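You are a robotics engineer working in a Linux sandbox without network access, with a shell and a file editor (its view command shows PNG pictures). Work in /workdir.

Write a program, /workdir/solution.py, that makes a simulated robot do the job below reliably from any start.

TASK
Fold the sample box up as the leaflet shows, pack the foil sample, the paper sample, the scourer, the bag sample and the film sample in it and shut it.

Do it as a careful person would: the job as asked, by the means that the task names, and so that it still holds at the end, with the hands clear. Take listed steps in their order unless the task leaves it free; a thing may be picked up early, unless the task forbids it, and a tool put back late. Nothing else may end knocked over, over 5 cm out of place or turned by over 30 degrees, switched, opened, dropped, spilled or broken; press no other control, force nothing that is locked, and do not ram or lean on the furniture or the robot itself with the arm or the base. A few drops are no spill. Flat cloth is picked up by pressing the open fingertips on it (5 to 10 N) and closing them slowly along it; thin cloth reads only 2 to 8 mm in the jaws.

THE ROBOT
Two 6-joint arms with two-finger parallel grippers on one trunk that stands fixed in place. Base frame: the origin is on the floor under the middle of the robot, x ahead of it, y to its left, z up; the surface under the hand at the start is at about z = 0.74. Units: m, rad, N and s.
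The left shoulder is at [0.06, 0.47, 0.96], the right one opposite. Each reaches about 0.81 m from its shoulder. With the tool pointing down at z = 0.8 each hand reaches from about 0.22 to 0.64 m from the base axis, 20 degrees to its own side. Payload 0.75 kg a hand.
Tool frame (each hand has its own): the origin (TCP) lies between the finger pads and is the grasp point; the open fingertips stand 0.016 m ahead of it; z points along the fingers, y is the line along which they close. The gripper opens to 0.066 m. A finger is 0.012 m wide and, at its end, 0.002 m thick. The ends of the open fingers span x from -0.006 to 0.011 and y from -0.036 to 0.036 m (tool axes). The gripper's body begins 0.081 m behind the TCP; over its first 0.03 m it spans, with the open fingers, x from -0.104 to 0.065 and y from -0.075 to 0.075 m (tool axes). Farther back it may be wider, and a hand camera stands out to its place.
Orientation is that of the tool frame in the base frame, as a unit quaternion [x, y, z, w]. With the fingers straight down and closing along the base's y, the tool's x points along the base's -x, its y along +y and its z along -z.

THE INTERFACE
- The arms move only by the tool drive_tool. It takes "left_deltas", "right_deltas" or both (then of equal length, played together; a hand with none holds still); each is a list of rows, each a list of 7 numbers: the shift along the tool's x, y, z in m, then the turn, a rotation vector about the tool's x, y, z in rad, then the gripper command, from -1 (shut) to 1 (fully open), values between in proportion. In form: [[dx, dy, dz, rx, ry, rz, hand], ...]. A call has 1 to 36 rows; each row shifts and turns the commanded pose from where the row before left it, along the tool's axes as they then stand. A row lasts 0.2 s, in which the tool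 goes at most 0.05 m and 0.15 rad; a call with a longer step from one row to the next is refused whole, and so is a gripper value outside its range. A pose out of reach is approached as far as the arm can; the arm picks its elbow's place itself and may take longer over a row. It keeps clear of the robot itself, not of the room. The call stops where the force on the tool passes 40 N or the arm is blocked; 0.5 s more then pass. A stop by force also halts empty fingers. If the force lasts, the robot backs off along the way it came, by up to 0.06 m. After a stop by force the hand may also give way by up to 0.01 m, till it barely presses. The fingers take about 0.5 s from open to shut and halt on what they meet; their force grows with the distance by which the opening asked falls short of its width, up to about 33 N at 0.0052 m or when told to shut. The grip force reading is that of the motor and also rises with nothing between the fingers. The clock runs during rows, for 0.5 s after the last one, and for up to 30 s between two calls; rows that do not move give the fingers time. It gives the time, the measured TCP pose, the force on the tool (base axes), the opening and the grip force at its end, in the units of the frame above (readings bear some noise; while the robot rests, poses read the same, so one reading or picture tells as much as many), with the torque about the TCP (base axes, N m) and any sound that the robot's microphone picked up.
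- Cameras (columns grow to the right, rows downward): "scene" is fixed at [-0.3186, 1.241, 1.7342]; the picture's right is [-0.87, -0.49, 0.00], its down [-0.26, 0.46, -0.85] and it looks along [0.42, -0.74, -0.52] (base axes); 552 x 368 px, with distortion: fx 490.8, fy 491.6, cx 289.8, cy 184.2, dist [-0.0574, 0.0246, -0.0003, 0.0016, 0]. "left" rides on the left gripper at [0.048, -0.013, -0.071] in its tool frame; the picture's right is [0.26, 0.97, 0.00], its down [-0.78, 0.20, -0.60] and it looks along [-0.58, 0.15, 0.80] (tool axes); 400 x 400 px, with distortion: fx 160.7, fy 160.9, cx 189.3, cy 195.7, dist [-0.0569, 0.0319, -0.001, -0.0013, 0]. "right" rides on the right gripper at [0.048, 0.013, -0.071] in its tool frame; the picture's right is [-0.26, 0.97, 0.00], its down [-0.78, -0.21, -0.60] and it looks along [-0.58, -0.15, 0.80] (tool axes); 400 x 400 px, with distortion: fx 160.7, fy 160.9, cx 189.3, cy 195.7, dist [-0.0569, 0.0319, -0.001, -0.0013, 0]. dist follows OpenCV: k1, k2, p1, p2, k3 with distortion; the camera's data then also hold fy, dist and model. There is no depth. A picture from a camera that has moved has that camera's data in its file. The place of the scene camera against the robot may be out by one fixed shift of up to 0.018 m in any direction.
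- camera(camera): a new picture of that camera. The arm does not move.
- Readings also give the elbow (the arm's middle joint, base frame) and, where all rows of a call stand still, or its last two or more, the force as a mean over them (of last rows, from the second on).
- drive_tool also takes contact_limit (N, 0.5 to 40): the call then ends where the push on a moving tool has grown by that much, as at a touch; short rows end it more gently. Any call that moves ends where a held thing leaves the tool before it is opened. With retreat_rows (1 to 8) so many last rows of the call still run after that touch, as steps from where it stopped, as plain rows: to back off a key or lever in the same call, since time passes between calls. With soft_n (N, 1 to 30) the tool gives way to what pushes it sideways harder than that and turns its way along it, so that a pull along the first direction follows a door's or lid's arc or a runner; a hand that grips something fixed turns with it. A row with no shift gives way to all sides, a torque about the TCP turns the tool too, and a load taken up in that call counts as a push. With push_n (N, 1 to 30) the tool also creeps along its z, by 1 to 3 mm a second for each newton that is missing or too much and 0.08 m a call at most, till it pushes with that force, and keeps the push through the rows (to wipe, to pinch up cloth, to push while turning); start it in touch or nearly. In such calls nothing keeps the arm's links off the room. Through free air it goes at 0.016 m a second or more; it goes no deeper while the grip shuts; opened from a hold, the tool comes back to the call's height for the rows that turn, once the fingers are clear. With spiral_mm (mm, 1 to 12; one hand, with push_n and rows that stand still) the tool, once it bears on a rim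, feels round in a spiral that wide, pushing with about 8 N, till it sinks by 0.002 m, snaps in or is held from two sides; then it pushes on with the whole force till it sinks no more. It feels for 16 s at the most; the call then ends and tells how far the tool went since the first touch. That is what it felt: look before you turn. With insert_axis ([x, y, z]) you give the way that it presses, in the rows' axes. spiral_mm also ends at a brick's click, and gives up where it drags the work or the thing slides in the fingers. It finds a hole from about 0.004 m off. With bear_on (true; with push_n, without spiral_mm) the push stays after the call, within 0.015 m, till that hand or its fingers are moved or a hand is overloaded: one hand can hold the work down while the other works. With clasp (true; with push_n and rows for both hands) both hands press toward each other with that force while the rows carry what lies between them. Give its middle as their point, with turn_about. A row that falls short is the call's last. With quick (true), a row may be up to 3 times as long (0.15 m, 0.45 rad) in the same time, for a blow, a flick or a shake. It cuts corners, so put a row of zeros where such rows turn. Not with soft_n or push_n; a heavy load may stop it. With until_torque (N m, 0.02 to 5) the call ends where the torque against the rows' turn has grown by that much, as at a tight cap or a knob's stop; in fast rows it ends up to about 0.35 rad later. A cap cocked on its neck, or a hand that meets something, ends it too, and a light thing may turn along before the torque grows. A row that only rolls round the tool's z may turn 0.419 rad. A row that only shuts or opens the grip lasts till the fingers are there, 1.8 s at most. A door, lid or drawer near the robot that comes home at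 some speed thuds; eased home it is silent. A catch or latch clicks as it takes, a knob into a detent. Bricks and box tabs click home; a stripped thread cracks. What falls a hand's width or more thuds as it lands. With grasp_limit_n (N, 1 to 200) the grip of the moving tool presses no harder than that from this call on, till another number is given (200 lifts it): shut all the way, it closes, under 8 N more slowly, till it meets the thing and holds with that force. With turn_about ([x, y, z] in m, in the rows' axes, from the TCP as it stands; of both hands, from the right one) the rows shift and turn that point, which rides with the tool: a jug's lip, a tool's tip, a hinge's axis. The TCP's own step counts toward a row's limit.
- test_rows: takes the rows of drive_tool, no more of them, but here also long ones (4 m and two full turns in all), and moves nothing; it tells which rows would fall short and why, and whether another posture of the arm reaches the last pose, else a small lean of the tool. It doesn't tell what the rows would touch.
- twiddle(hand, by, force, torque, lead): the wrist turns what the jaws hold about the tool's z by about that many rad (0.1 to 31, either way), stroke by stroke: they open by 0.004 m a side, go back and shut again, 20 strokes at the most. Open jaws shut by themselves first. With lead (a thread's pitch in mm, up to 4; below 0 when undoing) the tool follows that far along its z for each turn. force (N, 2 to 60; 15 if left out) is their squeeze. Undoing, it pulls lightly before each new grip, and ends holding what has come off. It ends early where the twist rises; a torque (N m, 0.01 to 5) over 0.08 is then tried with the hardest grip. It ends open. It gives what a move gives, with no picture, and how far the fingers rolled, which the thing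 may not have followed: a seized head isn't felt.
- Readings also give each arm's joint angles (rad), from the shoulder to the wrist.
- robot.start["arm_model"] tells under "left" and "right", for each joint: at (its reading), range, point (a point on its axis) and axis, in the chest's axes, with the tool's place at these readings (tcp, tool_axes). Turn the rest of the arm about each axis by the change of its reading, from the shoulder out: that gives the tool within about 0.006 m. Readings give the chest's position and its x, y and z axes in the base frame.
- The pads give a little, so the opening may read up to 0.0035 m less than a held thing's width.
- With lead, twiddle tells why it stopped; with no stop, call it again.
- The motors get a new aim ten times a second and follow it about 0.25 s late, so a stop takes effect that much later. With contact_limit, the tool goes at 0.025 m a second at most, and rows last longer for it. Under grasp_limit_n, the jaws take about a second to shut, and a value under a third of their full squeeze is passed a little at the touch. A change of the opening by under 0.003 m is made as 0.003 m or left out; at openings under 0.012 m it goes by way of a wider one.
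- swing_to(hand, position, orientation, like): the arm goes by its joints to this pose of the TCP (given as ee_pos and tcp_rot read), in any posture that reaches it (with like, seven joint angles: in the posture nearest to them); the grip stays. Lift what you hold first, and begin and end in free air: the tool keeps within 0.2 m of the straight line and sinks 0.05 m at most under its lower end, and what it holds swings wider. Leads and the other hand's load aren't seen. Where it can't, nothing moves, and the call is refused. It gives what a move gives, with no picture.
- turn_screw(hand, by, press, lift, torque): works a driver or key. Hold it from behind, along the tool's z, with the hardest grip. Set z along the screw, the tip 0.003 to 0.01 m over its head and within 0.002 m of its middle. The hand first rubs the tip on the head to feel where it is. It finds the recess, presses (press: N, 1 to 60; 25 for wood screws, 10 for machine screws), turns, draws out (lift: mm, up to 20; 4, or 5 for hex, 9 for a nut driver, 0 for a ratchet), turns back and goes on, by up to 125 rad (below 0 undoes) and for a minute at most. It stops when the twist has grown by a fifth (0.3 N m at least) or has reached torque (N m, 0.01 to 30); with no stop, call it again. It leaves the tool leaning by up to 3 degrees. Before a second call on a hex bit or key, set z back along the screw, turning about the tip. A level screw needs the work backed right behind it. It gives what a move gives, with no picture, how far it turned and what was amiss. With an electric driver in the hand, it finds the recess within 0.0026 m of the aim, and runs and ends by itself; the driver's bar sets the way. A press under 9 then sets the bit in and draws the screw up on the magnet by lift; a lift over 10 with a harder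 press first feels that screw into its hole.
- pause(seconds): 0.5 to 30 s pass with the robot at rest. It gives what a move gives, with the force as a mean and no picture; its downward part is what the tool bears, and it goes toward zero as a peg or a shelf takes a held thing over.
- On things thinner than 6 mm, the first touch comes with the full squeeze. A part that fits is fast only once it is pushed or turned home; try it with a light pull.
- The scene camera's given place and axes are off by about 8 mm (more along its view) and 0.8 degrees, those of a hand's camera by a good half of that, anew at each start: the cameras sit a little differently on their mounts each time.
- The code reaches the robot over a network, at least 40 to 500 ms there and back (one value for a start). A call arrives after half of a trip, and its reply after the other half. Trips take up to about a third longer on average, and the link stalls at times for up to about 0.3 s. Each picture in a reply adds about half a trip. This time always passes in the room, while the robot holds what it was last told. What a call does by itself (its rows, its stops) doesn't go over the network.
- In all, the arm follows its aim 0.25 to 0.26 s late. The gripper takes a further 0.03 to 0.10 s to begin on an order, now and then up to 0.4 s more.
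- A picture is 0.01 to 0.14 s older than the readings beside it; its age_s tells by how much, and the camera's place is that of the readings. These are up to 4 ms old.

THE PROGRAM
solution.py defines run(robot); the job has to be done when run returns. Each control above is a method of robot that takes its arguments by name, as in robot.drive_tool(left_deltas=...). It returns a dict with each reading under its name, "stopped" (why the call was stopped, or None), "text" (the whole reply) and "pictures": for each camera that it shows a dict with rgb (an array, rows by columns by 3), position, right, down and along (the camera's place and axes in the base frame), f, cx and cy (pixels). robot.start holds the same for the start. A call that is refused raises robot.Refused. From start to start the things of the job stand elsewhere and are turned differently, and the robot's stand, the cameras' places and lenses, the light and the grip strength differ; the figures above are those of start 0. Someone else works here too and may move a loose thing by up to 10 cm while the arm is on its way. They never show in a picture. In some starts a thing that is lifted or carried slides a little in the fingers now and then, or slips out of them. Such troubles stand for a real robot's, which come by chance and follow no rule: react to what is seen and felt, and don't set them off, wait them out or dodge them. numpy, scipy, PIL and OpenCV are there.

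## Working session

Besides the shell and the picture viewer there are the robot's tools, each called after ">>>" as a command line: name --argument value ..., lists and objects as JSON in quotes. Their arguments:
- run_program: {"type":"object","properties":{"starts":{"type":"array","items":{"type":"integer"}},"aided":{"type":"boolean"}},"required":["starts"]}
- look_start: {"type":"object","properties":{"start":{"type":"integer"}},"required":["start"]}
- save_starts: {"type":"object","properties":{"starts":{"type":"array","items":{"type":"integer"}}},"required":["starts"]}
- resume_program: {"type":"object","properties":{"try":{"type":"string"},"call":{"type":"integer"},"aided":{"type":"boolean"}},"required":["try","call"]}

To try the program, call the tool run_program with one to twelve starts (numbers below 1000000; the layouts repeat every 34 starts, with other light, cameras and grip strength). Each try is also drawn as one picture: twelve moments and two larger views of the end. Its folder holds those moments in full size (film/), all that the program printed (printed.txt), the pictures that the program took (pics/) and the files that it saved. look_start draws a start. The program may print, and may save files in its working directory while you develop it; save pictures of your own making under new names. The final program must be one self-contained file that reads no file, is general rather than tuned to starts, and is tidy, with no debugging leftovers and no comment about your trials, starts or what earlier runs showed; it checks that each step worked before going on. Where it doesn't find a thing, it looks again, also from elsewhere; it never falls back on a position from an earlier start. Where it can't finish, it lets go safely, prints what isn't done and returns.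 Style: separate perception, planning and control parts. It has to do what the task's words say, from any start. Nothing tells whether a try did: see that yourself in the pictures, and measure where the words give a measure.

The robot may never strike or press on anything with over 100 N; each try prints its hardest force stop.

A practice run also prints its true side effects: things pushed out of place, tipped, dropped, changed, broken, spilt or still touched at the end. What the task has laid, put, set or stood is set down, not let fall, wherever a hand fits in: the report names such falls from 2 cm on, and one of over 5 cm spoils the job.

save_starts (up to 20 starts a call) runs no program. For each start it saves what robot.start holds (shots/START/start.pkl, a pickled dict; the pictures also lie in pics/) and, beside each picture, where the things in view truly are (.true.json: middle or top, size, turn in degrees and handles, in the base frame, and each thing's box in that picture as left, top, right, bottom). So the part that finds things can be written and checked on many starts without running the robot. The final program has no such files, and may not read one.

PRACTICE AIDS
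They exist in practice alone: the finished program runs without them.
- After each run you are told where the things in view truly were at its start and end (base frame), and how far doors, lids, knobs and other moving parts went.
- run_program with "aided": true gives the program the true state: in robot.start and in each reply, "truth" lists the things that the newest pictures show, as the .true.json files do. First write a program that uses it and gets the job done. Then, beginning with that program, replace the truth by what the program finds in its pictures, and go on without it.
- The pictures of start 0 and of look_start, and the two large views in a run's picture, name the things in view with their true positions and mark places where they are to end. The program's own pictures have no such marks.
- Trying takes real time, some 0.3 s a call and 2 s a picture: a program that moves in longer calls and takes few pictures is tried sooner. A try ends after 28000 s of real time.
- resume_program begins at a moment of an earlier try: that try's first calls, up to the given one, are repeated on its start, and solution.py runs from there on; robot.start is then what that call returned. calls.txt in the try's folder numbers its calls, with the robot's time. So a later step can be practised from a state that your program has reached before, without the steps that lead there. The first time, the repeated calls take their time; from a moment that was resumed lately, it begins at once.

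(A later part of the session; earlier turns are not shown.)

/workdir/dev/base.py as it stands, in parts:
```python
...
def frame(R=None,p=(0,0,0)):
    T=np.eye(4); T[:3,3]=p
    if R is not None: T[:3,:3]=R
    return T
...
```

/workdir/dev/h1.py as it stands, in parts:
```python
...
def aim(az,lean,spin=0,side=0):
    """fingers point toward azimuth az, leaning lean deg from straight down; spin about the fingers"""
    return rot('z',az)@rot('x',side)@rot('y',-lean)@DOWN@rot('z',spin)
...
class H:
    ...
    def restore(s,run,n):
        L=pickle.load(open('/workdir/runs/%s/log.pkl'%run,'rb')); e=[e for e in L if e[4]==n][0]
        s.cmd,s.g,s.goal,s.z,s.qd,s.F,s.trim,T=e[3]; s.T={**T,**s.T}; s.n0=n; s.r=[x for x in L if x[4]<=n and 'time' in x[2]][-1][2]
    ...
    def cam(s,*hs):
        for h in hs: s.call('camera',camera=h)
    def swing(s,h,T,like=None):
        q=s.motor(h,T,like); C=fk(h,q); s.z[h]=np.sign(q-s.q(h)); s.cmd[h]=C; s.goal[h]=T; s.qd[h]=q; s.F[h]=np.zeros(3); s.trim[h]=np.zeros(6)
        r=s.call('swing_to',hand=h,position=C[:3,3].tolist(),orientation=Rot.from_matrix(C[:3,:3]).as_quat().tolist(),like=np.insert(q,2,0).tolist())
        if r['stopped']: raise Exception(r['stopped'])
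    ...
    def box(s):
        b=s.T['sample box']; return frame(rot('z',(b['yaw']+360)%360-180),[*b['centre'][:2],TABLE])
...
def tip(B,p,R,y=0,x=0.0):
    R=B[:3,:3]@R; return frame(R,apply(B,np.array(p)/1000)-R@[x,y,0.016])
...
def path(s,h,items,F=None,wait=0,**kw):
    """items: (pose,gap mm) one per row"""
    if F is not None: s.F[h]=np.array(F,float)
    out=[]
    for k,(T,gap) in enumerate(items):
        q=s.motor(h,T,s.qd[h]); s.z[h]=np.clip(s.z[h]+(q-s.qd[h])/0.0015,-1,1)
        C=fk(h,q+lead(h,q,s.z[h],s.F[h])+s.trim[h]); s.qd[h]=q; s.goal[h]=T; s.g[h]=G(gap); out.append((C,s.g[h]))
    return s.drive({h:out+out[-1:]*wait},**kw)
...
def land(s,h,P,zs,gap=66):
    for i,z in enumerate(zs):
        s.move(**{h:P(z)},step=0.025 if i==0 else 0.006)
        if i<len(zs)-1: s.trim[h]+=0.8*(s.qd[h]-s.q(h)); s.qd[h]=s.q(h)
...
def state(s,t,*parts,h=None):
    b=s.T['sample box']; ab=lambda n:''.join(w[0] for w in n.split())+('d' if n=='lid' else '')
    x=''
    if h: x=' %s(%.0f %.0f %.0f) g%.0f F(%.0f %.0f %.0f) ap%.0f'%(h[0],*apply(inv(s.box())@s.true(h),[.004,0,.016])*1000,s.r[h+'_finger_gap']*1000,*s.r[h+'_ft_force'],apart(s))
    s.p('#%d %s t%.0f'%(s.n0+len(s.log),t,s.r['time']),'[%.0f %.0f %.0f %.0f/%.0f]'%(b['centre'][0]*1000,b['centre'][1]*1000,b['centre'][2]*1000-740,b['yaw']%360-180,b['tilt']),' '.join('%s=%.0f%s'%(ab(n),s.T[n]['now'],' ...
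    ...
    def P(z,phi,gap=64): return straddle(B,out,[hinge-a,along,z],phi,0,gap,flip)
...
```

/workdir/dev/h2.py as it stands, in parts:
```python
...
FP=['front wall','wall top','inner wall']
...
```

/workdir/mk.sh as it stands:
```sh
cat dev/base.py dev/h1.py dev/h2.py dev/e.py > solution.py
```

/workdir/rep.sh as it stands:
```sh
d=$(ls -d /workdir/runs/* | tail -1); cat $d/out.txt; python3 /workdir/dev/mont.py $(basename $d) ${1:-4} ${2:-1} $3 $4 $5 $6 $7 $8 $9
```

```bash
cd /workdir && cat dev/h2.py && cat dev/e.py
```

```text
def lift(s,h,out,hinge,w,along,flip,parts,lim=8,press=20,clear=3,top=30,swing=True,phi0=-2.8,rise=0):
    B=s.box(); a=67-clear-w; s.trim[h]*=0
    def P(z,phi,gap=64): return straddle(B,out,[hinge-a,along,z],phi,0,gap,flip)
    s.g[h]=1
    if swing: s.swing(h,P(100,phi0,66))
    land(s,h,lambda z:P(z,phi0,66),(20,3))
    s.path(h,[(P(3,phi0,66),66)],[0,0,-press]); g=50
    s.path(h,[(P(3,phi0),g)],wait=3,grasp_limit_n=lim*.65); log=['%.1f'%(s.r[h+'_finger_gap']*1000)]
    for ps in ((-1,1,3,5,7.5,10,12.5,15),np.arange(18,min(top,30)+.1,3),np.arange(33,top+.1,3)):
        if not len(ps): continue
        s.path(h,[(P(3+2*np.sin(np.radians(max(p,0))),p),g) for p in ps],np.array([0,0,-press]),grasp_limit_n=lim)
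        log.append('%g: g%.1f/%.0f %s F%.0f'%(ps[-1],s.r[h+'_finger_gap']*1000,s.r[h+'_grasp_force'],'/'.join('%.0f'%s.T[n]['now'] for n in parts),np.linalg.norm(s.r[h+'_ft_force'])))
        if s.r[h+'_finger_gap']<0.052: break
    top=ps[-1] if len(ps) else top
    s.path(h,[(P(6,top),g),(P(10,top),g),(P(14,top),66),(P(20,top),66),(P(30,top),66)],[0,0,0]); s.move(**{h:P(70,0)}); state(s,' | '.join(log),*parts)
def other(h): return 'left' if h=='right' else 'right'
def sweep(s,h,out,hinge,w,along,beta,flip,parts,phi=-5,phi1=None,pre=5,end=(-36,17),swing=False,n=3):
    B=s.box(); th=np.radians(s.T[parts[0]]['now']); s.trim[h]*=0; s.g[h]=1; k=w/55.4; H0=s.true(other(h)); phi1=phi if phi1 is None else phi1
    def Q(u,z,phi=phi): return straddle(B,out,[hinge+u,along,z],phi,beta,66,flip,'out')
    def r(t):
        D=s.true(other(h))@inv(H0); e=apply(D,B[:3,3])-B[:3,3]; d=(s.true(other(h))-H0)[:3,3]
        state(s,t+' hold(%.0f %.0f)'%(d[0]*1000,d[1]*1000),*parts,h=h)
    z0=max(w*np.sin(th)-13,1.5)
    if swing: s.swing(h,Q(w+8,80))
    else: s.move(**{h:Q(w+8,70)})
    land(s,h,lambda z:Q(w+8,z),(22,z0)); r('down')
    u0=w*np.cos(th)-pre+(w*np.sin(th)-z0)*np.tan(np.radians(phi))
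    s.move(**{h:[Q(u0,z0)]},step=0.008); r('in')
    s.move(**{h:[Q(w*np.cos(t)-pre+13*np.sin(np.radians(phi)),max(z0,min(w*np.sin(t)-13,30*k))) for t in np.radians([25,35,45,60]) if t>th]},step=0.008); r('60')
    fix(s,h,0.6); s.move(**{h:[Q(0,34*k,(phi+phi1)/2),Q(-20*k,38*k,phi1),Q(-31*k,30*k,phi1)]},step=0.015); r('140')
    for i in range(n): fix(s,h); s.move(**{h:Q(end[0]*k,end[1]*k,phi1)},step=0.01); r('end')
    s.trim[h]*=0; s.move(**{h:[Q(-22*k,42*k,phi1),Q(8,44*k,phi1),Q(14,85,phi1)]},step=0.025); r('off')
def sweep(s,h,out,hinge,w,along,beta,flip,parts,phi=-5,pre=5,goal=144,swing=False,n=4):
    B=s.box(); th=np.radians(s.T[parts[0]]['now']); s.trim[h]*=0; s.g[h]=1; k=w/55.4; L=B@frame(rot('z',out))
    def Q(u,z,phi=phi): return straddle(B,out,[hinge+u,along,z],phi,beta,66,flip,'out')
    def angle():
        T=s.true(h); p=apply(inv(L)@T,[0.004,np.sign(T[:3,1]@L[:3,0])*.0335,.016])*1000; u,z=p[0]-hinge,p[2]-1.5
        return np.degrees(np.arctan2(z,u)+np.arcsin(2.5/np.hypot(u,z)))
    r=lambda t: state(s,t+' a%.0f'%angle(),*parts,h=h)
    z0=max(w*np.sin(th)-13,2)
    if swing: s.swing(h,Q(w+8,80))
    else: s.move(**{h:Q(w+8,70)})
    land(s,h,lambda z:Q(w+8,z),(25,z0))
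    s.move(**{h:[Q(w*np.cos(th)-pre,z0)]+[Q(w*np.cos(t)-pre,max(z0,min(w*np.sin(t)-13,30*k))) for t in np.radians([25,35,45,60]) if t>th]},step=0.008); r('60')
    fix(s,h,0.6); s.move(**{h:[Q(0,32*k),Q(-20*k,37*k),Q(-33*k,30*k)]},step=0.015); r('140')
    for i in range(n):
        if angle()>goal-2.5: break
        fix(s,h); t=np.radians(goal-3); s.move(**{h:Q(44*k*np.cos(t),44*k*np.sin(t)+1.5)},step=0.01); r('end')
    s.trim[h]*=0; s.move(**{h:[Q(-22*k,42*k),Q(8,44*k),Q(14,85)]},step=0.025); r('off')
def roll(s,h='left',X=10,start=True):
    P=['front wall','wall top','inner wall','left side','right side','left front ear','right front ear']
    B=s.box(); r=lambda t: state(s,t,*P,h=h)
    Q=lambda y,z,phi=-40,g=66: (straddle(B,90,[y,X,z],phi,0,g,1,'out'),g)
    f=np.radians(s.T['front wall']['now']); s.trim[h]*=0; s.g[h]=1
    W=lambda a,r=45: (89+r*np.cos(a)+2*np.sin(a),max(2,1.5+r*np.sin(a)-2*np.cos(a)))
    y0=89+58*np.cos(f)+12; z0=max(2,W(f)[1]-4)
    s.move(left=[Q(y0+25,110)[0],Q(y0+25,40)[0]]); land(s,h,lambda z:Q(y0,z)[0],(z0+10,z0)); r('down')
    s.move(left=[Q(W(f)[0]+3,z0)[0]]+[Q(*W(a))[0] for a in np.radians([20,32,45,58,70]) if a>f],step=0.008); r('70')
    fix(s,h,.8); s.move(left=[Q(*W(np.radians(80)))[0],Q(*W(np.radians(86)))[0]],step=0.006); r('86')
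    fix(s,h,.6); s.move(left=[Q(93,45)[0]],step=0.006); r('88'); s.cam('scene')
    s.path(h,[Q(93,45,p,g) for p,g in ((-35,60),(-30,56),(-24,53),(-18,53),(-12,53))]); r('A1')
    fix(s,h,.6); s.path(h,[Q(93,z,p,g) for z,p,g in ((44,-6,53),(42,0,53),(36,0,53),(30,0,50))]); r('A2')
    fix(s,h,.6); s.path(h,[Q(92,z,0,g) for z,g in ((26,44),(24,38),(22,32),(20,26))],wait=2,grasp_limit_n=20); r('A3')
    s.path(h,[(Q(91,18,0,12)[0],0)],wait=5,grasp_limit_n=33); r('pinch'); s.p([l for l in s.r['text'].split('\n') if not l.startswith(('left','right','chest'))])
    s.path(h,[(s.goal[h],40)],wait=3); r('open'); s.cam('scene')
def lift(s,h,out,hinge,w,along,flip,parts,lim=8,press=22,clear=3,top=30,swing=True,phi0=-2.8,a=None):
    B=s.box(); a=67-clear-w if a is None else a; s.trim[h]*=0; g0=a+w+clear-1; g=a+w-14
    def P(z,phi,gap=a+w): return straddle(B,out,[hinge-a,along,z],phi,0,gap,flip)
    s.g[h]=G(g0)
    if swing: s.swing(h,P(100,phi0,g0))
    land(s,h,lambda z:P(z,phi0,g0),(20,9,3))
    s.path(h,[(P(3,phi0,g0),g0)],[0,0,-press])
    ya=lambda: apply(inv(s.box()@frame(rot('z',out)))@s.true(h),[0.004,-flip*(s.r[h+'_finger_gap']+.002)/2,.016])[0]*1000-hinge
    log=['A%.1f'%ya()]
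    s.path(h,[(P(3,phi0),g)],wait=4,grasp_limit_n=lim*.65)
    for i in range(2):
        if s.r[h+'_grasp_force']<2.5: s.path(h,[(P(3,phi0),g)],wait=2)
    log+=['g%.1f/%.0f A%.1f'%(s.r[h+'_finger_gap']*1000,s.r[h+'_grasp_force'],ya())]
    for ps in ((-1,1,3,5,7.5,10,12.5,15),np.arange(18,min(top,30)+.1,3),np.arange(33,top+.1,3)):
        if not len(ps): continue
        s.path(h,[(P(3+2*np.sin(np.radians(max(p,0))),p),g) for p in ps],np.array([0,0,-press]),grasp_limit_n=lim); last=ps[-1]
        log.append('%g: g%.1f/%.0f A%.1f %s F%.0f'%(ps[-1],s.r[h+'_finger_gap']*1000,s.r[h+'_grasp_force'],ya(),'/'.join('%.0f'%s.T[n]['now'] for n in parts),np.linalg.norm(s.r[h+'_ft_force'])))
        if s.r[h+'_finger_gap']*1000<g+2: break
    s.path(h,[(P(6,last),g),(P(10,last),g),(P(14,last),66),(P(20,last),66),(P(30,last),66)],[0,0,0]); s.move(**{h:P(60,0)}); state(s,' | '.join(log),*parts)
FP=['front wall','wall top','inner wall']
def sweep_iw(s,h='left',X=0,pre=5):
    B=s.box(); th=np.radians(sum(s.T[p]['now'] for p in FP)); s.trim[h]*=0; s.g[h]=1; w=52.7
    def Q(u,z,phi=-5): return straddle(B,90,[151+u,X,z],phi,0,66,1,'out')
    r=lambda t: state(s,t,*FP,h=h)
    z0=max(w*np.sin(th)-13,2)
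    s.move(**{h:Q(w+8,70)})
    land(s,h,lambda z:Q(w+8,z),(25,z0))
    s.move(**{h:[Q(w*np.cos(th)-pre,z0)]+[Q(w*np.cos(t)-pre,max(z0,w*np.sin(t)-13)) for t in np.radians([25,35,45]) if t>th]},step=0.008); r('45')
    s.move(**{h:[Q(18,25,3)]},step=0.008); r('70')
    s.move(**{h:[Q(2,25,10)]},step=0.008); r('90')
    fix(s,h,0.5); s.move(**{h:[Q(-12,24,14)]},step=0.008); r('105')
    s.move(**{h:[Q(-22,24,8),Q(-31,20,2)]},step=0.01); r('140')
    for i in range(2): fix(s,h); s.move(**{h:Q(-35,15,0)},step=0.01); r('end')
    s.trim[h]*=0; s.move(**{h:[Q(-22,38),Q(8,42),Q(14,75)]},step=0.025); r('off')
def sweep_iw(s,h='left',X=0,pre=10):
    B=s.box(); th=np.radians(sum(s.T[p]['now'] for p in FP)); s.trim[h]*=0; s.g[h]=1; w=52.7
    def Q(u,z,phi=-5): return straddle(B,90,[151+u,X,z],phi,0,66,1,'out')
    r=lambda t: state(s,t,*FP,h=h)
    z0=max(w*np.sin(th)-11,2)
    s.move(**{h:Q(w+8,70)})
    land(s,h,lambda z:Q(w+8,z),(25,z0))
    A=lambda t: Q(w*np.cos(np.radians(t))-pre,max(z0,w*np.sin(np.radians(t))-9))
    s.move(**{h:[Q(w*np.cos(th)-pre+2,z0)]+[A(t) for t in (25,35,45) if t>np.degrees(th)]},step=0.008); r('45')
    s.move(**{h:[A(55),A(65)]},step=0.008); r('65')
    s.move(**{h:[Q(-2,38,5)]},step=0.008); r('80')
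    s.move(**{h:[Q(-14,35,14)]},step=0.008); r('100')
    s.move(**{h:[Q(-24,28,14)]},step=0.008); r('120')
    s.move(**{h:[Q(-32,20,4)]},step=0.01); r('140')
    for i in range(2): fix(s,h); s.move(**{h:Q(-35,15,0)},step=0.01); r('end')
    s.trim[h]*=0; s.move(**{h:[Q(-22,38),Q(8,42),Q(14,75)]},step=0.025); r('off')
RP=FP+['left side','right side','left front ear','right front ear']
def mid(B,y,X,z,phi,flip=1): return straddle(B,90,[y,X,z],phi,0,-1,flip)
def hoist(s,h='left',X=0,top=58):
    B=s.box(); s.trim[h]*=0; r=lambda t: state(s,t,*FP,h=h)
    def Q(f,e,d=30):
        f,ee=np.radians(f),np.radians(e); return mid(B,89+62*np.cos(f)+d*np.cos(ee),X,1.5+62*np.sin(f)+d*np.sin(ee),e-90)
    s.g[h]=G(40); s.move(**{h:Q(0,85,70)}); s.move(**{h:Q(0,85,36)}); fix(s,h); s.path(h,[(Q(0,85),0)],wait=5,grasp_limit_n=12); r('grip')
    s.move(**{h:[Q(f,85+f*.4) for f in np.linspace(0,top,6)[1:]]},step=0.015); r('up')
    s.path(h,[(Q(top*.5,100),0),(Q(top*.5,100),66)],wait=2); r('off')
def roll(s,h='left',X=0):
    B=s.box(); r=lambda t: state(s,t,*RP,h=h)
    Q=lambda y,z,phi=-40,g=66: (straddle(B,90,[y,X,z],phi,0,g,1,'out'),g)
    f=np.radians(s.T['front wall']['now']); s.trim[h]*=0; s.g[h]=1
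    def W(a,pre=4):
        a=np.radians(a); E=np.array([89+62*np.cos(a)+2*np.sin(a),1.5+62*np.sin(a)-2*np.cos(a)])-17*np.array([np.sin(np.radians(40)),np.cos(np.radians(40))])
        F=np.array([89+45*np.cos(a)+2*np.sin(a),1.5+45*np.sin(a)-2*np.cos(a)]); p=E if a<np.radians(50) else F
        return p[0]-pre,max(p[1],2)
    f=np.degrees(f); y0,z0=W(f,-14)
    s.move(left=[Q(y0+12,90,-20)[0],Q(y0+5,z0+14)[0],Q(y0,z0)[0]]); fix(s,h); r('down')
    s.move(left=[Q(*W(a))[0] for a in (f,35,48,60,72) if a>=f],step=0.008); r('70')
    fix(s,h,.8); s.move(left=[Q(*W(80,0))[0],Q(*W(85,0))[0]],step=0.006); r('85')
    fix(s,h,.6); s.move(left=[Q(92.5,45)[0]],step=0.006); r('88'); s.cam('scene')
    s.path(h,[Q(92.5,45,p,g) for p,g in ((-40,56),(-40,50),(-35,47),(-30,45),(-24,44),(-18,43),(-12,42))]); r('A1')
    fix(s,h,.6); s.path(h,[Q(92.5,z,p,g) for z,p,g in ((45,-6,41),(44,0,40),(38,0,38),(32,0,35))]); r('A2'); s.cam('scene')
    fix(s,h,.6); s.path(h,[Q(92,z,0,g) for z,g in ((28,31),(25,27),(22,22))],wait=2,grasp_limit_n=20); r('A3'); s.cam('scene')
    s.path(h,[(Q(91,20,0,12)[0],0)],wait=5,grasp_limit_n=33); r('pinch'); s.p([l for l in s.r['text'].split('\n') if not l.startswith(('left','right','chest'))])
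    s.path(h,[(s.goal[h],30)],wait=3); r('open'); s.cam('scene')
def twist(s,h,sx,sy,part,side,rad=41,z=39,top=160,swing=True):
    B=s.box(); s.trim[h]*=0; r=lambda t: state(s,t,part,side,h=h)
    a0=s.T[part]['now']; t0=np.radians(s.T[side]['now'])
    def Q(a,z,flip,u=0):
        D=lambda a: np.array([-sx*np.sin(np.radians(a)),sy*np.cos(np.radians(a)),0]); d=D(a); x=flip*D(max(a,-15)); zz=np.array([0,0,-1.]); R=np.array([x,np.cross(zz,x),zz]).T
        return tip(B,np.array([sx*(109+u),sy*85.6,z])+rad*d,R,0,0.004)
    def worst(flip):
        qs=[ik(h,inv(s.base(h))@Q(a,z,flip)) for a in np.arange(a0,top,10)]
        if any(q is None for q in qs): return -1
        q6=np.unwrap([q[5] for q in qs]); return 3.054-np.abs(q6-s.cal[h][5]).max()
    flip=1 if worst(1)>0.1 else -1; s.p('flip',flip,round(worst(1),2),round(worst(-1),2))
    u=z*np.cos(t0); s.g[h]=G(40)
    if swing: s.swing(h,Q(a0,90,flip,u))
    else: s.move(**{h:Q(a0,90,flip,u)})
    land(s,h,lambda zz:Q(a0,zz,flip,u),(62,z)); r('down')
    s.path(h,[(Q(a0,z,flip,u),0)],wait=4,grasp_limit_n=30); r('grip')
    for a1,a2 in ((a0,30),(30,90),(90,135),(135,top)):
        s.move(**{h:[Q(a,z,flip) for a in np.linspace(a1,a2,int((a2-a1)/7.5)+2)[1:]]},turn=0.14); r('%d'%a2)
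        fix(s,h,0.5)
    s.move(**{h:[Q(a,z,flip) for a in np.linspace(top,90,10)[1:]]},turn=0.14); r('back')
    s.trim[h]*=0; s.path(h,[(Q(90,z,flip),30)],wait=2); s.move(**{h:Q(90,90,flip)}); r('off')
def twist(s,h,sx,sy,part,side,rad=42,z=38,top=160,lean=12,swing=True):
    B=s.box(); s.trim[h]*=0; r=lambda t: state(s,t,part,side,h=h)
    a0=s.T[part]['now']; t0=np.radians(s.T[side]['now'])
    D=lambda a: np.array([-sx*np.sin(np.radians(a)),sy*np.cos(np.radians(a)),0])
    def Q(a,z,flip,u=0,a1=-15):
        d=D(max(a,a1)); c,n=np.cos(np.radians(lean)),np.sin(np.radians(lean)); zz=np.array([0,0,-c])+n*d; x=flip*(c*d+[0,0,n]); R=np.array([x,np.cross(zz,x),zz]).T
        return tip(B,np.array([sx*(109+u),sy*85.6,z])+rad*D(a),R,0,0.004)
    def worst(flip):
        qs=[ik(h,inv(s.base(h))@Q(a,z,flip)) for a in np.linspace(a0,top,20)]
        if any(q is None for q in qs): return -1
        q6=np.unwrap([q[5] for q in qs]); return 3.054-np.abs(q6-s.cal[h][5]).max()
    flip=1 if worst(1)>0.1 else -1; s.p('flip',flip,round(worst(1),2),round(worst(-1),2))
    u=z*np.cos(t0); s.g[h]=G(40)
    if swing: s.swing(h,Q(a0,90,flip,u))
    else: s.move(**{h:Q(a0,90,flip,u)})
    land(s,h,lambda zz:Q(a0,zz,flip,u),(62,z))
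    s.path(h,[(Q(a0,z,flip,u),0)],wait=3,grasp_limit_n=30); r('grip')
    for a1,a2 in ((a0,120),(120,top)):
        s.move(**{h:[Q(a,z,flip) for a in np.linspace(a1,a2,int((a2-a1)/7.5)+2)[1:]]},turn=0.14); r('%d'%a2)
        fix(s,h,0.5)
    s.move(**{h:[Q(a,z,flip) for a in np.linspace(top,90,10)[1:]]},turn=0.14)
    s.trim[h]*=0; s.path(h,[(Q(90,z,flip),30)],wait=2); s.move(**{h:Q(90,90,flip)}); r('off')
def tuck(s,h='left',X=0,R=46):
    B=s.box(); r=lambda t: state(s,t+' f%.0f'%s.r[h+'_grasp_force'],*RP,h=h)
    def Q(d,zb,cy=89,cz=63.5,less=0,dphi=0):
        d=np.radians(d); A=np.array([cy-R*np.cos(d)-1.5*np.sin(d),cz-R*np.sin(d)+1.5*np.cos(d)]); v=np.array([90.5,zb])-A
        g=np.hypot(*v); phi=np.degrees(np.arctan2(v[1],v[0]))+dphi
        return straddle(B,90,[91.5,X,zb],min(phi,6),0,g,1,'out'),max(g-less,0)
    s.path(h,[Q(-24,45),Q(-15,45),Q(-8,41),Q(0,36),Q(10,30),Q(20,23),Q(28,17,88,63)],grasp_limit_n=60); r('A1')
    fix(s,h,.6); s.path(h,[Q(35,13,87.5,63),Q(42,13,87,62.5,2),Q(50,13,86.5,62,3)],wait=1); r('A2')
    s.path(h,[Q(57,13,86,61.5,4),Q(65,13,85,60.5,5),Q(72,13,84,59.5,6)],wait=2); r('A3')
    s.path(h,[Q(80,13,83,58,8),Q(90,13,82.3,57,10)],wait=3); r('A4'); s.p([l for l in s.r['text'].split('\n') if not l.startswith(('left','right','chest'))])
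    s.path(h,[(s.goal[h],0)],[0,0,-8],wait=3); r('A5')
    s.path(h,[(s.goal[h],24)],[0,0,0],wait=3); r('open'); s.cam('scene')
def stand(s,h='left',X=0):
    B=s.box(); r=lambda t: state(s,t,*RP,h=h)
    Q=lambda y,z,phi=-40,g=66: (straddle(B,90,[y,X,z],phi,0,g,1,'out'),g)
    f=np.radians(s.T['front wall']['now']); s.trim[h]*=0; s.g[h]=1
    def W(a,pre=4):
        a=np.radians(a); E=np.array([89+62*np.cos(a)+2*np.sin(a),1.5+62*np.sin(a)-2*np.cos(a)])-17*np.array([np.sin(np.radians(40)),np.cos(np.radians(40))])
        F=np.array([89+45*np.cos(a)+2*np.sin(a),1.5+45*np.sin(a)-2*np.cos(a)]); p=E if a<np.radians(50) else F
        return p[0]-pre,max(p[1],2)
    f=np.degrees(f); y0,z0=W(f,-14)
    s.swing(h,Q(y0+12,100,-20)[0]); s.move(left=[Q(y0+5,z0+14)[0],Q(y0,z0)[0]]); fix(s,h)
    s.move(left=[Q(*W(a))[0] for a in (f,35,48,60,72) if a>=f],step=0.008)
    fix(s,h,.8); s.move(left=[Q(*W(80,0))[0],Q(*W(85,0))[0]],step=0.006)
    fix(s,h,.6); s.move(left=[Q(92.5,45)[0]],step=0.006); r('88')
def tuck(s,h='left',X=0,R=46):
    B=s.box(); r=lambda t: state(s,t+' f%.0f'%s.r[h+'_grasp_force'],*RP,h=h)
    def Q(d,zb,cy=89,cz=63.5,less=0,dphi=0):
        d=np.radians(d); A=np.array([cy-R*np.cos(d)-1.5*np.sin(d),cz-R*np.sin(d)+1.5*np.cos(d)]); v=np.array([90.5,zb])-A
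        g=np.hypot(*v); phi=np.degrees(np.arctan2(v[1],v[0]))+dphi
        return straddle(B,90,[91.5,X,zb],min(phi,3),0,g,1,'out'),max(g-less,0)
    s.path(h,[Q(-24,45),Q(-15,45),Q(-8,41),Q(0,36),Q(10,30),Q(20,23),Q(28,17,88,63)],[0,0,-4],grasp_limit_n=60); r('A1')
    fix(s,h,.6); s.path(h,[Q(35,13,87.5,63),Q(42,13,87,62.5,2),Q(50,13,86.5,62,3),Q(57,13,86,61.5,4),Q(65,13,85,60.5,5),Q(72,13,84,59.5,6),Q(80,13,83,58,8),Q(90,13,82.3,57,10)],wait=4); r('A4')
def exp(s):
    s.restore('065_start8',194); s.cam('scene'); h='right'
    tuck(s,X=-52); B=s.box()
    r=lambda t: state(s,t+' f%.0f/%.0f'%(s.r['left_grasp_force'],s.r['left_finger_gap']*1000),*FP,h=h)
    s.goal['left']=s.true('left'); s.qd['left']=s.q('left'); s.trim['left']*=0
    s.path('left',[(s.goal['left'],0)],[0,0,-8],wait=2); r('pinch')
    unhold(s,'right',0.11); r('up'); B=s.box()
    R=aim(55,34,180); P=lambda z: tip(B,[-72,85.5,z],R,0,0.0085 if R[2,0]<0 else -0.0005); s.g[h]=-1; s.trim[h]*=0
    s.swing(h,frame(p=[-0.02,-0.05,0.02])@P(100)); land(s,h,P,(85,70,63)); r('on'); s.cam('right')
    s.path(h,[(P(60),0)],[0,0,-15],wait=1); r('F15')
    s.path('left',[(s.goal['left'],0)],[0,0,-10],wait=2,grasp_limit_n=8); r('light')
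    for F in (20,25,30):
        s.path(h,[(P(59),0)],[0,0,-F],wait=2); r('F%d'%F)
    s.cam('scene')
```

```bash
cd /workdir && cat runs/066_start8/out.txt && cat > dev/e.py <<'EOF'
def exp(s):
    s.restore('066_start8',200); s.cam('scene'); h='right'
    r=lambda t: state(s,t+' f%.0f/%.0f'%(s.r['left_grasp_force'],s.r['left_finger_gap']*1000),*FP,h=h)
    B=s.box()
    R=aim(60,32,180); P=lambda z: tip(B,[-72,77.5,z],R,0,0.0085 if R[2,0]<0 else -0.0005); s.g[h]=-1; s.trim[h]*=0
    s.swing(h,frame(p=[-0.02,-0.05,0.02])@P(100)); land(s,h,P,(85,70,63)); r('on'); s.cam('right')
    s.path(h,[(P(59),0)],[0,0,-10],wait=1); r('F10')
    for F in (15,20,25,30):
        s.path(h,[(P(58),0)],[0,0,-F],wait=2); r('F%d'%F)
    s.path('left',[(s.goal['left'],0)],[0,0,-10],wait=2,grasp_limit_n=8); r('light')
    s.path('left',[(s.goal['left'],0)],[0,0,-15],wait=2,grasp_limit_n=30); r('hard')
    s.cam('scene')
EOF
sh mk.sh && python3 dev/dry.py 066_start8 200; cat tmp/dry/out.txt
```

```text
#196 A1 f0 t346 [421 25 1 -2/0] fw=81 wt=33 iw=89 ls=91 rs=85? lfe=89 rfe=89 l(52 70 31) g50 F(-1 3 7) ap76
#197 A4 f28 t349 [421 25 1 -2/0] fw=90 wt=59 iw=120 ls=91 rs=85? lfe=90 rfe=90 l(52 83 17) g8 F(-14 14 5) ap27
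#198 pinch f28/8 t350 [421 25 1 -2/0] fw=90 wt=59 iw=120 r(33 -47 6) g3 F(-1 2 18) ap27
#200 up f28/8 t353 [421 25 1 -2/0] fw=90 wt=59 iw=120 r(35 -49 114) g4 F(-2 -1 -8) ap47
#204 on f27/8 t362 [421 25 1 -2/0] fw=90 wt=59 iw=120 r(-68 88 65) g0 F(-7 -12 5) ap38
#206 F15 f28/8 t363 [422 24 1 -2/0] fw=90 wt=60 iw=120 r(-73 91 62) g0 F(6 17 14) ap40
#207 light f11/9 t365 [422 24 1 -1/0] fw=90 wt=60 iw=120 r(-71 92 63) g0 F(-5 -7 11) ap40
#208 F20 f10/9 t366 [422 24 1 -1/0] fw=90 wt=60 iw=119 r(-71 92 62) g0 F(2 10 18) ap40
#209 F25 f10/9 t367 [422 24 1 -1/0] fw=90 wt=60 iw=119 r(-71 92 62) g0 F(1 5 22) ap40
#210 F30 f10/9 t369 [422 24 1 -1/0] fw=90 wt=60 iw=119 r(-71 91 62) g0 F(6 14 29) ap40
dry ok 13
#205 on f28/8 t6 [421 25 1 -2/0] fw=90 wt=59 iw=120 r(-72 84 68) g0 F(-2 -1 -8) ap39
#207 F10 f28/8 t7 [421 25 1 -2/0] fw=90 wt=59 iw=120 r(-75 74 48) g0 F(-2 -1 -8) ap43
#208 F15 f28/8 t8 [421 25 1 -2/0] fw=90 wt=59 iw=120 r(-78 69 36) g0 F(-2 -1 -8) ap39
#209 F20 f28/8 t9 [421 25 1 -2/0] fw=90 wt=59 iw=120 r(-80 63 23) g0 F(-2 -1 -8) ap37
#210 F25 f28/8 t10 [421 25 1 -2/0] fw=90 wt=59 iw=120 r(-83 57 10) g0 F(-2 -1 -8) ap37
#211 F30 f28/8 t11 [421 25 1 -2/0] fw=90 wt=59 iw=120 r(-86 50 -3) g0 F(-2 -1 -8) ap40
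#212 light f28/60 t12 [421 25 1 -2/0] fw=90 wt=59 iw=120 r(-86 50 -3) g0 F(-2 -1 -8) ap39
#213 hard f28/60 t13 [421 25 1 -2/0] fw=90 wt=59 iw=120 r(-86 50 -3) g0 F(-2 -1 -8) ap38
```

>>> resume_program --try "runs/066_start8" --call 200 --aided true

```text
start 8: the program ran to its end; ended at 373 s after 14 calls; force stops 0; side effects: trial box front is still touched; trial box inner is still touched; trial box right side is still touched; picture: runs/067_start8/film.png
truly, at the start (base frame, m): sample box middle [0.435, 0.021, 0.741], turned -179.0 degrees; foil sample middle [0.352, 0.297, 0.751], turned -5.0 degrees; sample box inside top [0.435, 0.019, 0.743], turned -179.0 degrees; paper sample middle [0.37, 0.386, 0.751], turned -163.0 degrees; scourer middle [0.618, -0.522, 0.751], turned 153.0 degrees; bag sample middle [0.338, -0.469, 0.753], turned 20.0 degrees; film sample middle [0.549, -0.414, 0.753], turned 32.0 degrees; sample box lid flap middle [0.439, -0.315, 0.741], turned to 0.0 degrees (shut 90.0, open 0.0); sample box lid middle [0.437, -0.208, 0.741], turned to 0.0 degrees (shut 90.0, open 0.0); sample box left lid wing middle [0.563, -0.21, 0.741], turned to 0.0 degrees (shut 90.0, open 0.0); sample box right lid wing middle [0.311, -0.213, 0.741], turned to 0.0 degrees (shut 90.0, open 0.0); sample box right side middle [0.298, 0.019, 0.741], turned to 0.0 degrees (shut 90.0, open 0.0); sample box right front ear middle [0.297, 0.134, 0.741], turned to -0.0 degrees (shut 90.0, open 0.0); sample box back wall middle [0.436, -0.096, 0.741], turned to -0.0 degrees (shut 90.0, open 0.0); sample box front wall middle [0.433, 0.137, 0.741], turned to -0.0 degrees (shut 90.0, open 0.0); sample box right back ear middle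 [0.3, -0.096, 0.741], turned to 0.0 degrees (shut 90.0, open 0.0)
truly, at the end (base frame, m): sample box middle [0.421, 0.025, 0.741], turned 178.0 degrees; foil sample middle [0.352, 0.297, 0.751], turned -5.0 degrees; sample box inside top [0.421, 0.023, 0.743], turned 178.0 degrees; paper sample middle [0.37, 0.386, 0.751], turned -163.0 degrees; scourer middle [0.618, -0.522, 0.751], turned 153.0 degrees; bag sample middle [0.338, -0.469, 0.753], turned 20.0 degrees; film sample middle [0.549, -0.414, 0.753], turned 32.0 degrees; sample box inner wall middle [0.424, 0.107, 0.773], turned to 119.8 degrees (shut 90.0, open 0.0); sample box front wall middle [0.424, 0.114, 0.769], turned to 90.5 degrees (shut 90.0, open 0.0); sample box wall top middle [0.424, 0.11, 0.798], turned to 59.8 degrees (shut 90.0, open 0.0); sample box right side middle [0.311, 0.029, 0.769], turned to 87.9 degrees (shut 90.0, open 0.0); sample box left side middle [0.53, 0.021, 0.769], turned to 91.0 degrees (shut 90.0, open 0.0); sample box right back ear middle [0.337, -0.062, 0.77], turned to 82.3 degrees (shut 90.0, open 0.0); sample box left back ear middle [0.499, -0.073, 0.769], turned to 71.4 degrees (shut 90.0, open 0.0); sample box back wall middle [0.417, -0.092, 0.741], turned to 0.0 degrees (shut 90.0, open 0.0); sample box right lid wing middle [0.287, -0.202, 0.742], turned to 0.1 degrees (shut 90.0, open 0.0)
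truly, parts that move: sample box lid flap turns from 90 (shut) to 0 (open) degrees: 0 at the start, 0 to 0 on the way, 0 at the end; sample box lid turns from 90 (shut) to 0 (open) degrees: 0 at the start, -0.1 to 0 on the way, -0 at the end; sample box left lid wing turns from 90 (shut) to 0 (open) degrees: 0 at the start, 0 to 0 on the way, 0 at the end; sample box right lid wing turns from 90 (shut) to 0 (open) degrees: 0 at the start, 0 to 0.1 on the way, 0.1 at the end; sample box right side turns from 90 (shut) to 0 (open) degrees: 0 at the start, 0 to 88.1 on the way, 87.9 at the end; sample box right front ear turns from 90 (shut) to 0 (open) degrees: -0 at the start, -0 to -0 on the way, -0 at the end; sample box back wall turns from 90 (shut) to 0 (open) degrees: -0 at the start, -0 to 0.8 on the way, 0 at the end; sample box front wall turns from 90 (shut) to 0 (open) degrees: -0 at the start, -0 to 90.5 on the way, 90.5 at the end
```

```bash
cd /workdir && sh rep.sh 2 1.5; cat dev/mont.py
```

```text
#205 on f27/8 t362 [421 25 1 -2/0] fw=90 wt=59 iw=120 r(-70 80 64) g0 F(-4 -6 3) ap38
#207 F10 f28/8 t364 [421 25 1 -2/0] fw=90 wt=59 iw=120 r(-70 77 57) g0 F(1 -0 9) ap38
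#208 F15 f27/8 t365 [421 25 1 -2/0] fw=90 wt=60 iw=120 r(-73 69 38) g0 F(2 2 3) ap36
#209 F20 f27/8 t367 [421 25 1 -2/0] fw=90 wt=60 iw=120 r(-75 65 31) g0 F(3 5 8) ap35
#210 F25 f27/8 t368 [421 25 1 -2/0] fw=90 wt=60 iw=120 r(-75 65 30) g0 F(4 3 14) ap35
#211 F30 f27/8 t369 [421 25 1 -2/0] fw=90 wt=60 iw=120 r(-73 64 30) g0 F(2 -1 18) ap33
#212 light f10/9 t371 [421 25 1 -2/0] fw=90 wt=60 iw=120 r(-73 64 30) g0 F(2 2 18) ap33
#213 hard f30/8 t372 [421 25 1 -2/0] fw=90 wt=60 iw=120 r(-73 64 30) g0 F(2 1 18) ap33
3
import cv2,numpy as np,glob,sys,os
run=sys.argv[1]; cols=int(sys.argv[2]); sc=float(sys.argv[3]); sel=sys.argv[4:] 
d=sorted(glob.glob(f'/workdir/runs/{run}*'))[0]
fs=sorted(glob.glob(d+'/pics/*.png'))
fs=[f for f in fs if not os.path.basename(f).startswith('000')]
if sel:
    if sel[0] in('scene','left','right'): fs=[f for f in fs if sel[0] in os.path.basename(f)]; sel=sel[1:]
    elif sel[0]=='hand': fs=[f for f in fs if 'scene' not in os.path.basename(f)]; sel=sel[1:]
    if sel: fs=eval('fs['+sel[0]+']') if ':' in sel[0] else [fs[int(i)] for i in sel]
ims=[]
for f in fs:
    im=cv2.resize(cv2.imread(f),None,fx=sc,fy=sc,interpolation=cv2.INTER_CUBIC if sc>1 else cv2.INTER_AREA); cv2.putText(im,os.path.basename(f)[:-4],(5,18),0,0.55,(0,0,255),2); ims.append(im)
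H=max(i.shape[0] for i in ims);W=max(i.shape[1] for i in ims)
ims=[np.pad(i,((0,H-i.shape[0]),(0,W-i.shape[1]),(0,0))) for i in ims]
while len(ims)%cols: ims.append(ims[0]*0)
cv2.imwrite('/workdir/tmp/a.png',np.vstack([np.hstack(ims[r:r+cols]) for r in range(0,len(ims),cols)]))
print(len(fs))
```

View /workdir/tmp/a.png

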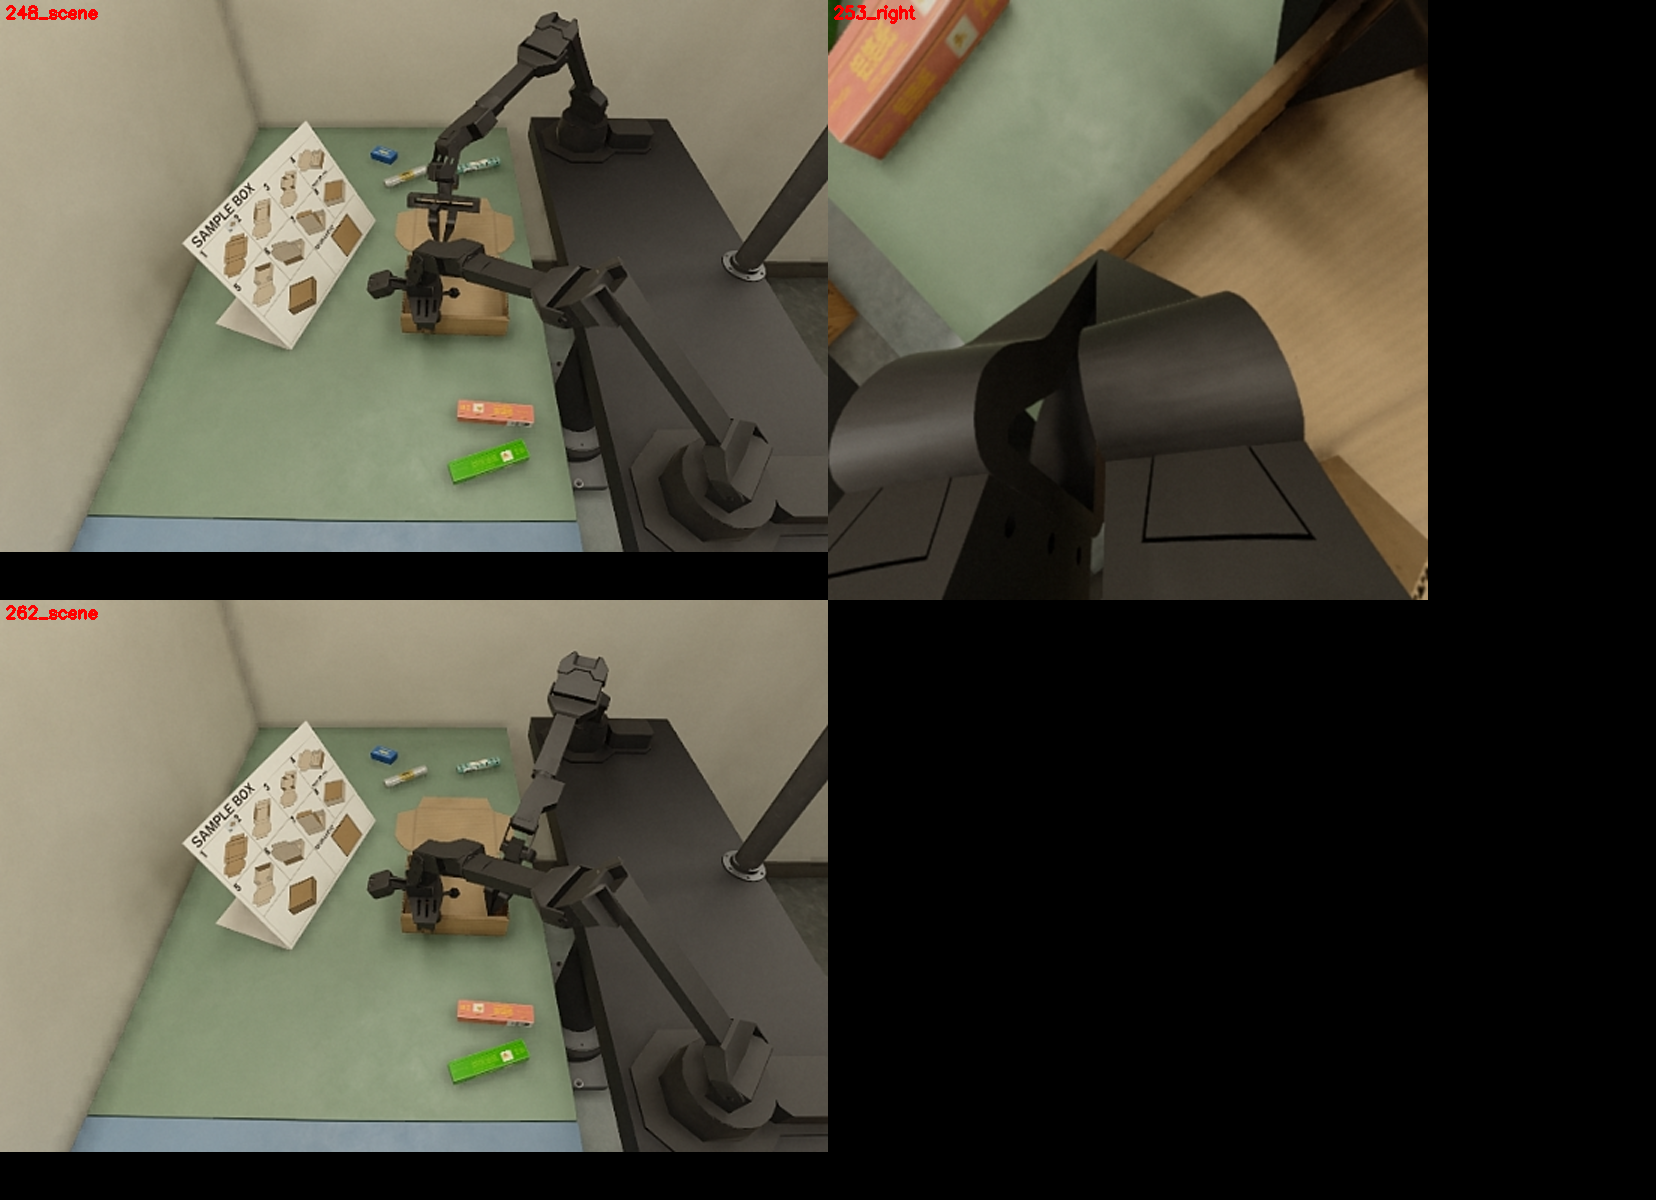

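```bash
cd /workdir && cat > dev/e.py <<'EOF'
def exp(s):
    s.restore('066_start8',200); s.cam('scene'); h='right'
    r=lambda t: state(s,t+' f%.0f/%.0f'%(s.r['left_grasp_force'],s.r['left_finger_gap']*1000),*FP,h=h)
    B=s.box()
    R=aim(86,69,0); P=lambda z: tip(B,[-60,96,z],R,0,0.0085); s.g[h]=-1; s.trim[h]*=0
    s.swing(h,frame(p=[-0.02,-0.05,0.03])@P(100)); land(s,h,P,(85,70,63)); r('on')
    s.path(h,[(P(59),0)],[0,0,-8],wait=1); r('F8')
    for F in (14,20,25,30):
        s.path(h,[(P(58),0)],[0,0,-F],wait=2); r('F%d'%F)
    s.path('left',[(s.goal['left'],0)],[0,0,-10],wait=2,grasp_limit_n=8); r('light')
    s.path('left',[(s.goal['left'],0)],[0,0,-15],wait=2,grasp_limit_n=30); r('hard')
    s.cam('scene')
EOF
sh mk.sh && python3 dev/dry.py 066_start8 200; cat tmp/dry/out.txt
```

```text
dry ok 13
#205 on f28/8 t6 [421 25 1 -2/0] fw=90 wt=59 iw=120 r(-62 99 68) g0 F(-2 -1 -8) ap20
#206 F8 f28/8 t7 [421 25 1 -2/0] fw=90 wt=59 iw=120 r(-64 93 50) g0 F(-2 -1 -8) ap25
#207 F14 f28/8 t8 [421 25 1 -2/0] fw=90 wt=59 iw=120 r(-66 87 35) g0 F(-2 -1 -8) ap32
#208 F20 f28/8 t9 [421 25 1 -2/0] fw=90 wt=59 iw=120 r(-69 81 16) g0 F(-2 -1 -8) ap43
#209 F25 f28/8 t10 [421 25 1 -2/0] fw=90 wt=59 iw=120 r(-72 75 1) g0 F(-2 -1 -8) ap54
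#210 F30 f28/8 t11 [421 25 1 -2/0] fw=90 wt=59 iw=120 r(-75 69 -14) g0 F(-2 -1 -8) ap59
#211 light f28/60 t12 [421 25 1 -2/0] fw=90 wt=59 iw=120 r(-75 69 -14) g0 F(-2 -1 -8) ap53
#212 hard f28/60 t13 [421 25 1 -2/0] fw=90 wt=59 iw=120 r(-75 69 -14) g0 F(-2 -1 -8) ap51
```

```bash
cd /workdir && sed -i 's/aim(86,69,0); P=lambda z: tip(B,\[-60,96,z\]/aim(86,69,0); P=lambda z: tip(B,[-69,96,z]/' dev/e.py && sh mk.sh && python3 dev/dry.py 066_start8 200; head -2 tmp/dry/out.txt
```

```text
dry ok 13
#205 on f28/8 t6 [421 25 1 -2/0] fw=90 wt=59 iw=120 r(-72 99 68) g0 F(-2 -1 -8) ap29
#206 F8 f28/8 t7 [421 25 1 -2/0] fw=90 wt=59 iw=120 r(-73 93 50) g0 F(-2 -1 -8) ap33
```

>>> resume_program --try "runs/066_start8" --call 200 --aided true

```text
start 8: the program ran to its end; ended at 372 s after 13 calls; force stops 0; side effects: trial box front is still touched; trial box roll is still touched; trial box inner is still touched; picture: runs/068_start8/film.png
truly, at the start (base frame, m): sample box middle [0.435, 0.021, 0.741], turned -179.0 degrees; foil sample middle [0.352, 0.297, 0.751], turned -5.0 degrees; sample box inside top [0.435, 0.019, 0.743], turned -179.0 degrees; paper sample middle [0.37, 0.386, 0.751], turned -163.0 degrees; scourer middle [0.618, -0.522, 0.751], turned 153.0 degrees; bag sample middle [0.338, -0.469, 0.753], turned 20.0 degrees; film sample middle [0.549, -0.414, 0.753], turned 32.0 degrees; sample box lid flap middle [0.439, -0.315, 0.741], turned to 0.0 degrees (shut 90.0, open 0.0); sample box lid middle [0.437, -0.208, 0.741], turned to 0.0 degrees (shut 90.0, open 0.0); sample box left lid wing middle [0.563, -0.21, 0.741], turned to 0.0 degrees (shut 90.0, open 0.0); sample box right lid wing middle [0.311, -0.213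, 0.741], turned to 0.0 degrees (shut 90.0, open 0.0); sample box right side middle [0.298, 0.019, 0.741], turned to 0.0 degrees (shut 90.0, open 0.0); sample box right front ear middle [0.297, 0.134, 0.741], turned to -0.0 degrees (shut 90.0, open 0.0); sample box back wall middle [0.436, -0.096, 0.741], turned to -0.0 degrees (shut 90.0, open 0.0); sample box front wall middle [0.433, 0.137, 0.741], turned to -0.0 degrees (shut 90.0, open 0.0); sample box right back ear middle [0.3, -0.096, 0.741], turned to 0.0 degrees (shut 90.0, open 0.0)
truly, at the end (base frame, m): sample box middle [0.421, 0.025, 0.742], turned 178.0 degrees; foil sample middle [0.352, 0.297, 0.751], turned -5.0 degrees; sample box inside top [0.421, 0.023, 0.743], turned 178.0 degrees; paper sample middle [0.37, 0.386, 0.751], turned -163.0 degrees; scourer middle [0.618, -0.522, 0.751], turned 153.0 degrees; bag sample middle [0.338, -0.469, 0.753], turned 20.0 degrees; film sample middle [0.549, -0.414, 0.753], turned 32.0 degrees; sample box right front ear middle [0.344, 0.113, 0.77], turned to 89.6 degrees (shut 90.0, open 0.0); sample box inner wall middle [0.424, 0.107, 0.771], turned to 104.8 degrees (shut 90.0, open 0.0); sample box front wall middle [0.424, 0.114, 0.769], turned to 90.0 degrees (shut 90.0, open 0.0); sample box wall top middle [0.424, 0.11, 0.797], turned to 75.5 degrees (shut 90.0, open 0.0); sample box left side middle [0.53, 0.021, 0.769], turned to 91.0 degrees (shut 90.0, open 0.0); sample box right side middle [0.312, 0.029, 0.769], turned to 88.6 degrees (shut 90.0, open 0.0); sample box lid middle [0.414, -0.203, 0.741], turned to 0.1 degrees (shut 90.0, open 0.0); sample box left lid wing middle [0.539, -0.211, 0.742], turned to 0.2 degrees (shut 90.0, open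 0.0); sample box right lid wing middle [0.287, -0.202, 0.742], turned to 0.1 degrees (shut 90.0, open 0.0)
truly, parts that move: sample box lid flap turns from 90 (shut) to 0 (open) degrees: 0 at the start, 0 to 0 on the way, 0 at the end; sample box lid turns from 90 (shut) to 0 (open) degrees: 0 at the start, 0 to 0.1 on the way, 0.1 at the end; sample box left lid wing turns from 90 (shut) to 0 (open) degrees: 0 at the start, 0 to 0.2 on the way, 0.2 at the end; sample box right lid wing turns from 90 (shut) to 0 (open) degrees: 0 at the start, 0 to 0.1 on the way, 0.1 at the end; sample box right side turns from 90 (shut) to 0 (open) degrees: 0 at the start, 0 to 88.6 on the way, 88.6 at the end; sample box right front ear turns from 90 (shut) to 0 (open) degrees: -0 at the start, -0 to 89.6 on the way, 89.6 at the end; sample box back wall turns from 90 (shut) to 0 (open) degrees: -0 at the start, -0.1 to -0 on the way, -0.1 at the end; sample box front wall turns from 90 (shut) to 0 (open) degrees: -0 at the start, -0 to 90.5 on the way, 90 at the end
```

```bash
cd /workdir && sh rep.sh 2 1.5
```

```text
#205 on f27/8 t362 [421 25 1 -2/0] fw=90 wt=59 iw=120 r(-68 98 68) g0 F(-9 -10 8) ap27
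#206 F8 f28/8 t363 [421 25 1 -2/0] fw=90 wt=59 iw=120 r(-68 97 63) g0 F(-6 -8 11) ap27
#207 F14 f27/8 t364 [421 25 1 -2/0] fw=90 wt=60 iw=120 r(-69 97 63) g0 F(-2 -0 14) ap27
#208 F20 f27/8 t366 [421 25 1 -2/0] fw=90 wt=60 iw=120 r(-68 97 62) g0 F(-2 2 19) ap27
#209 F25 f28/8 t367 [421 25 1 -2/0] fw=90 wt=60 iw=120 r(-68 97 63) g0 F(-3 -2 26) ap27
#210 F30 f27/8 t369 [421 25 2 -2/0] fw=90 wt=60 iw=119 r(-68 97 64) g0 F(3 0 30) ap27
#211 light f9/9 t370 [421 25 2 -2/0] fw=90 wt=75 iw=105 r(-69 97 62) g0 F(1 4 33) ap29
#212 hard f29/8 t371 [421 25 2 -2/0] fw=90 wt=76 iw=105 r(-69 97 62) g0 F(1 2 33) ap29
2
```

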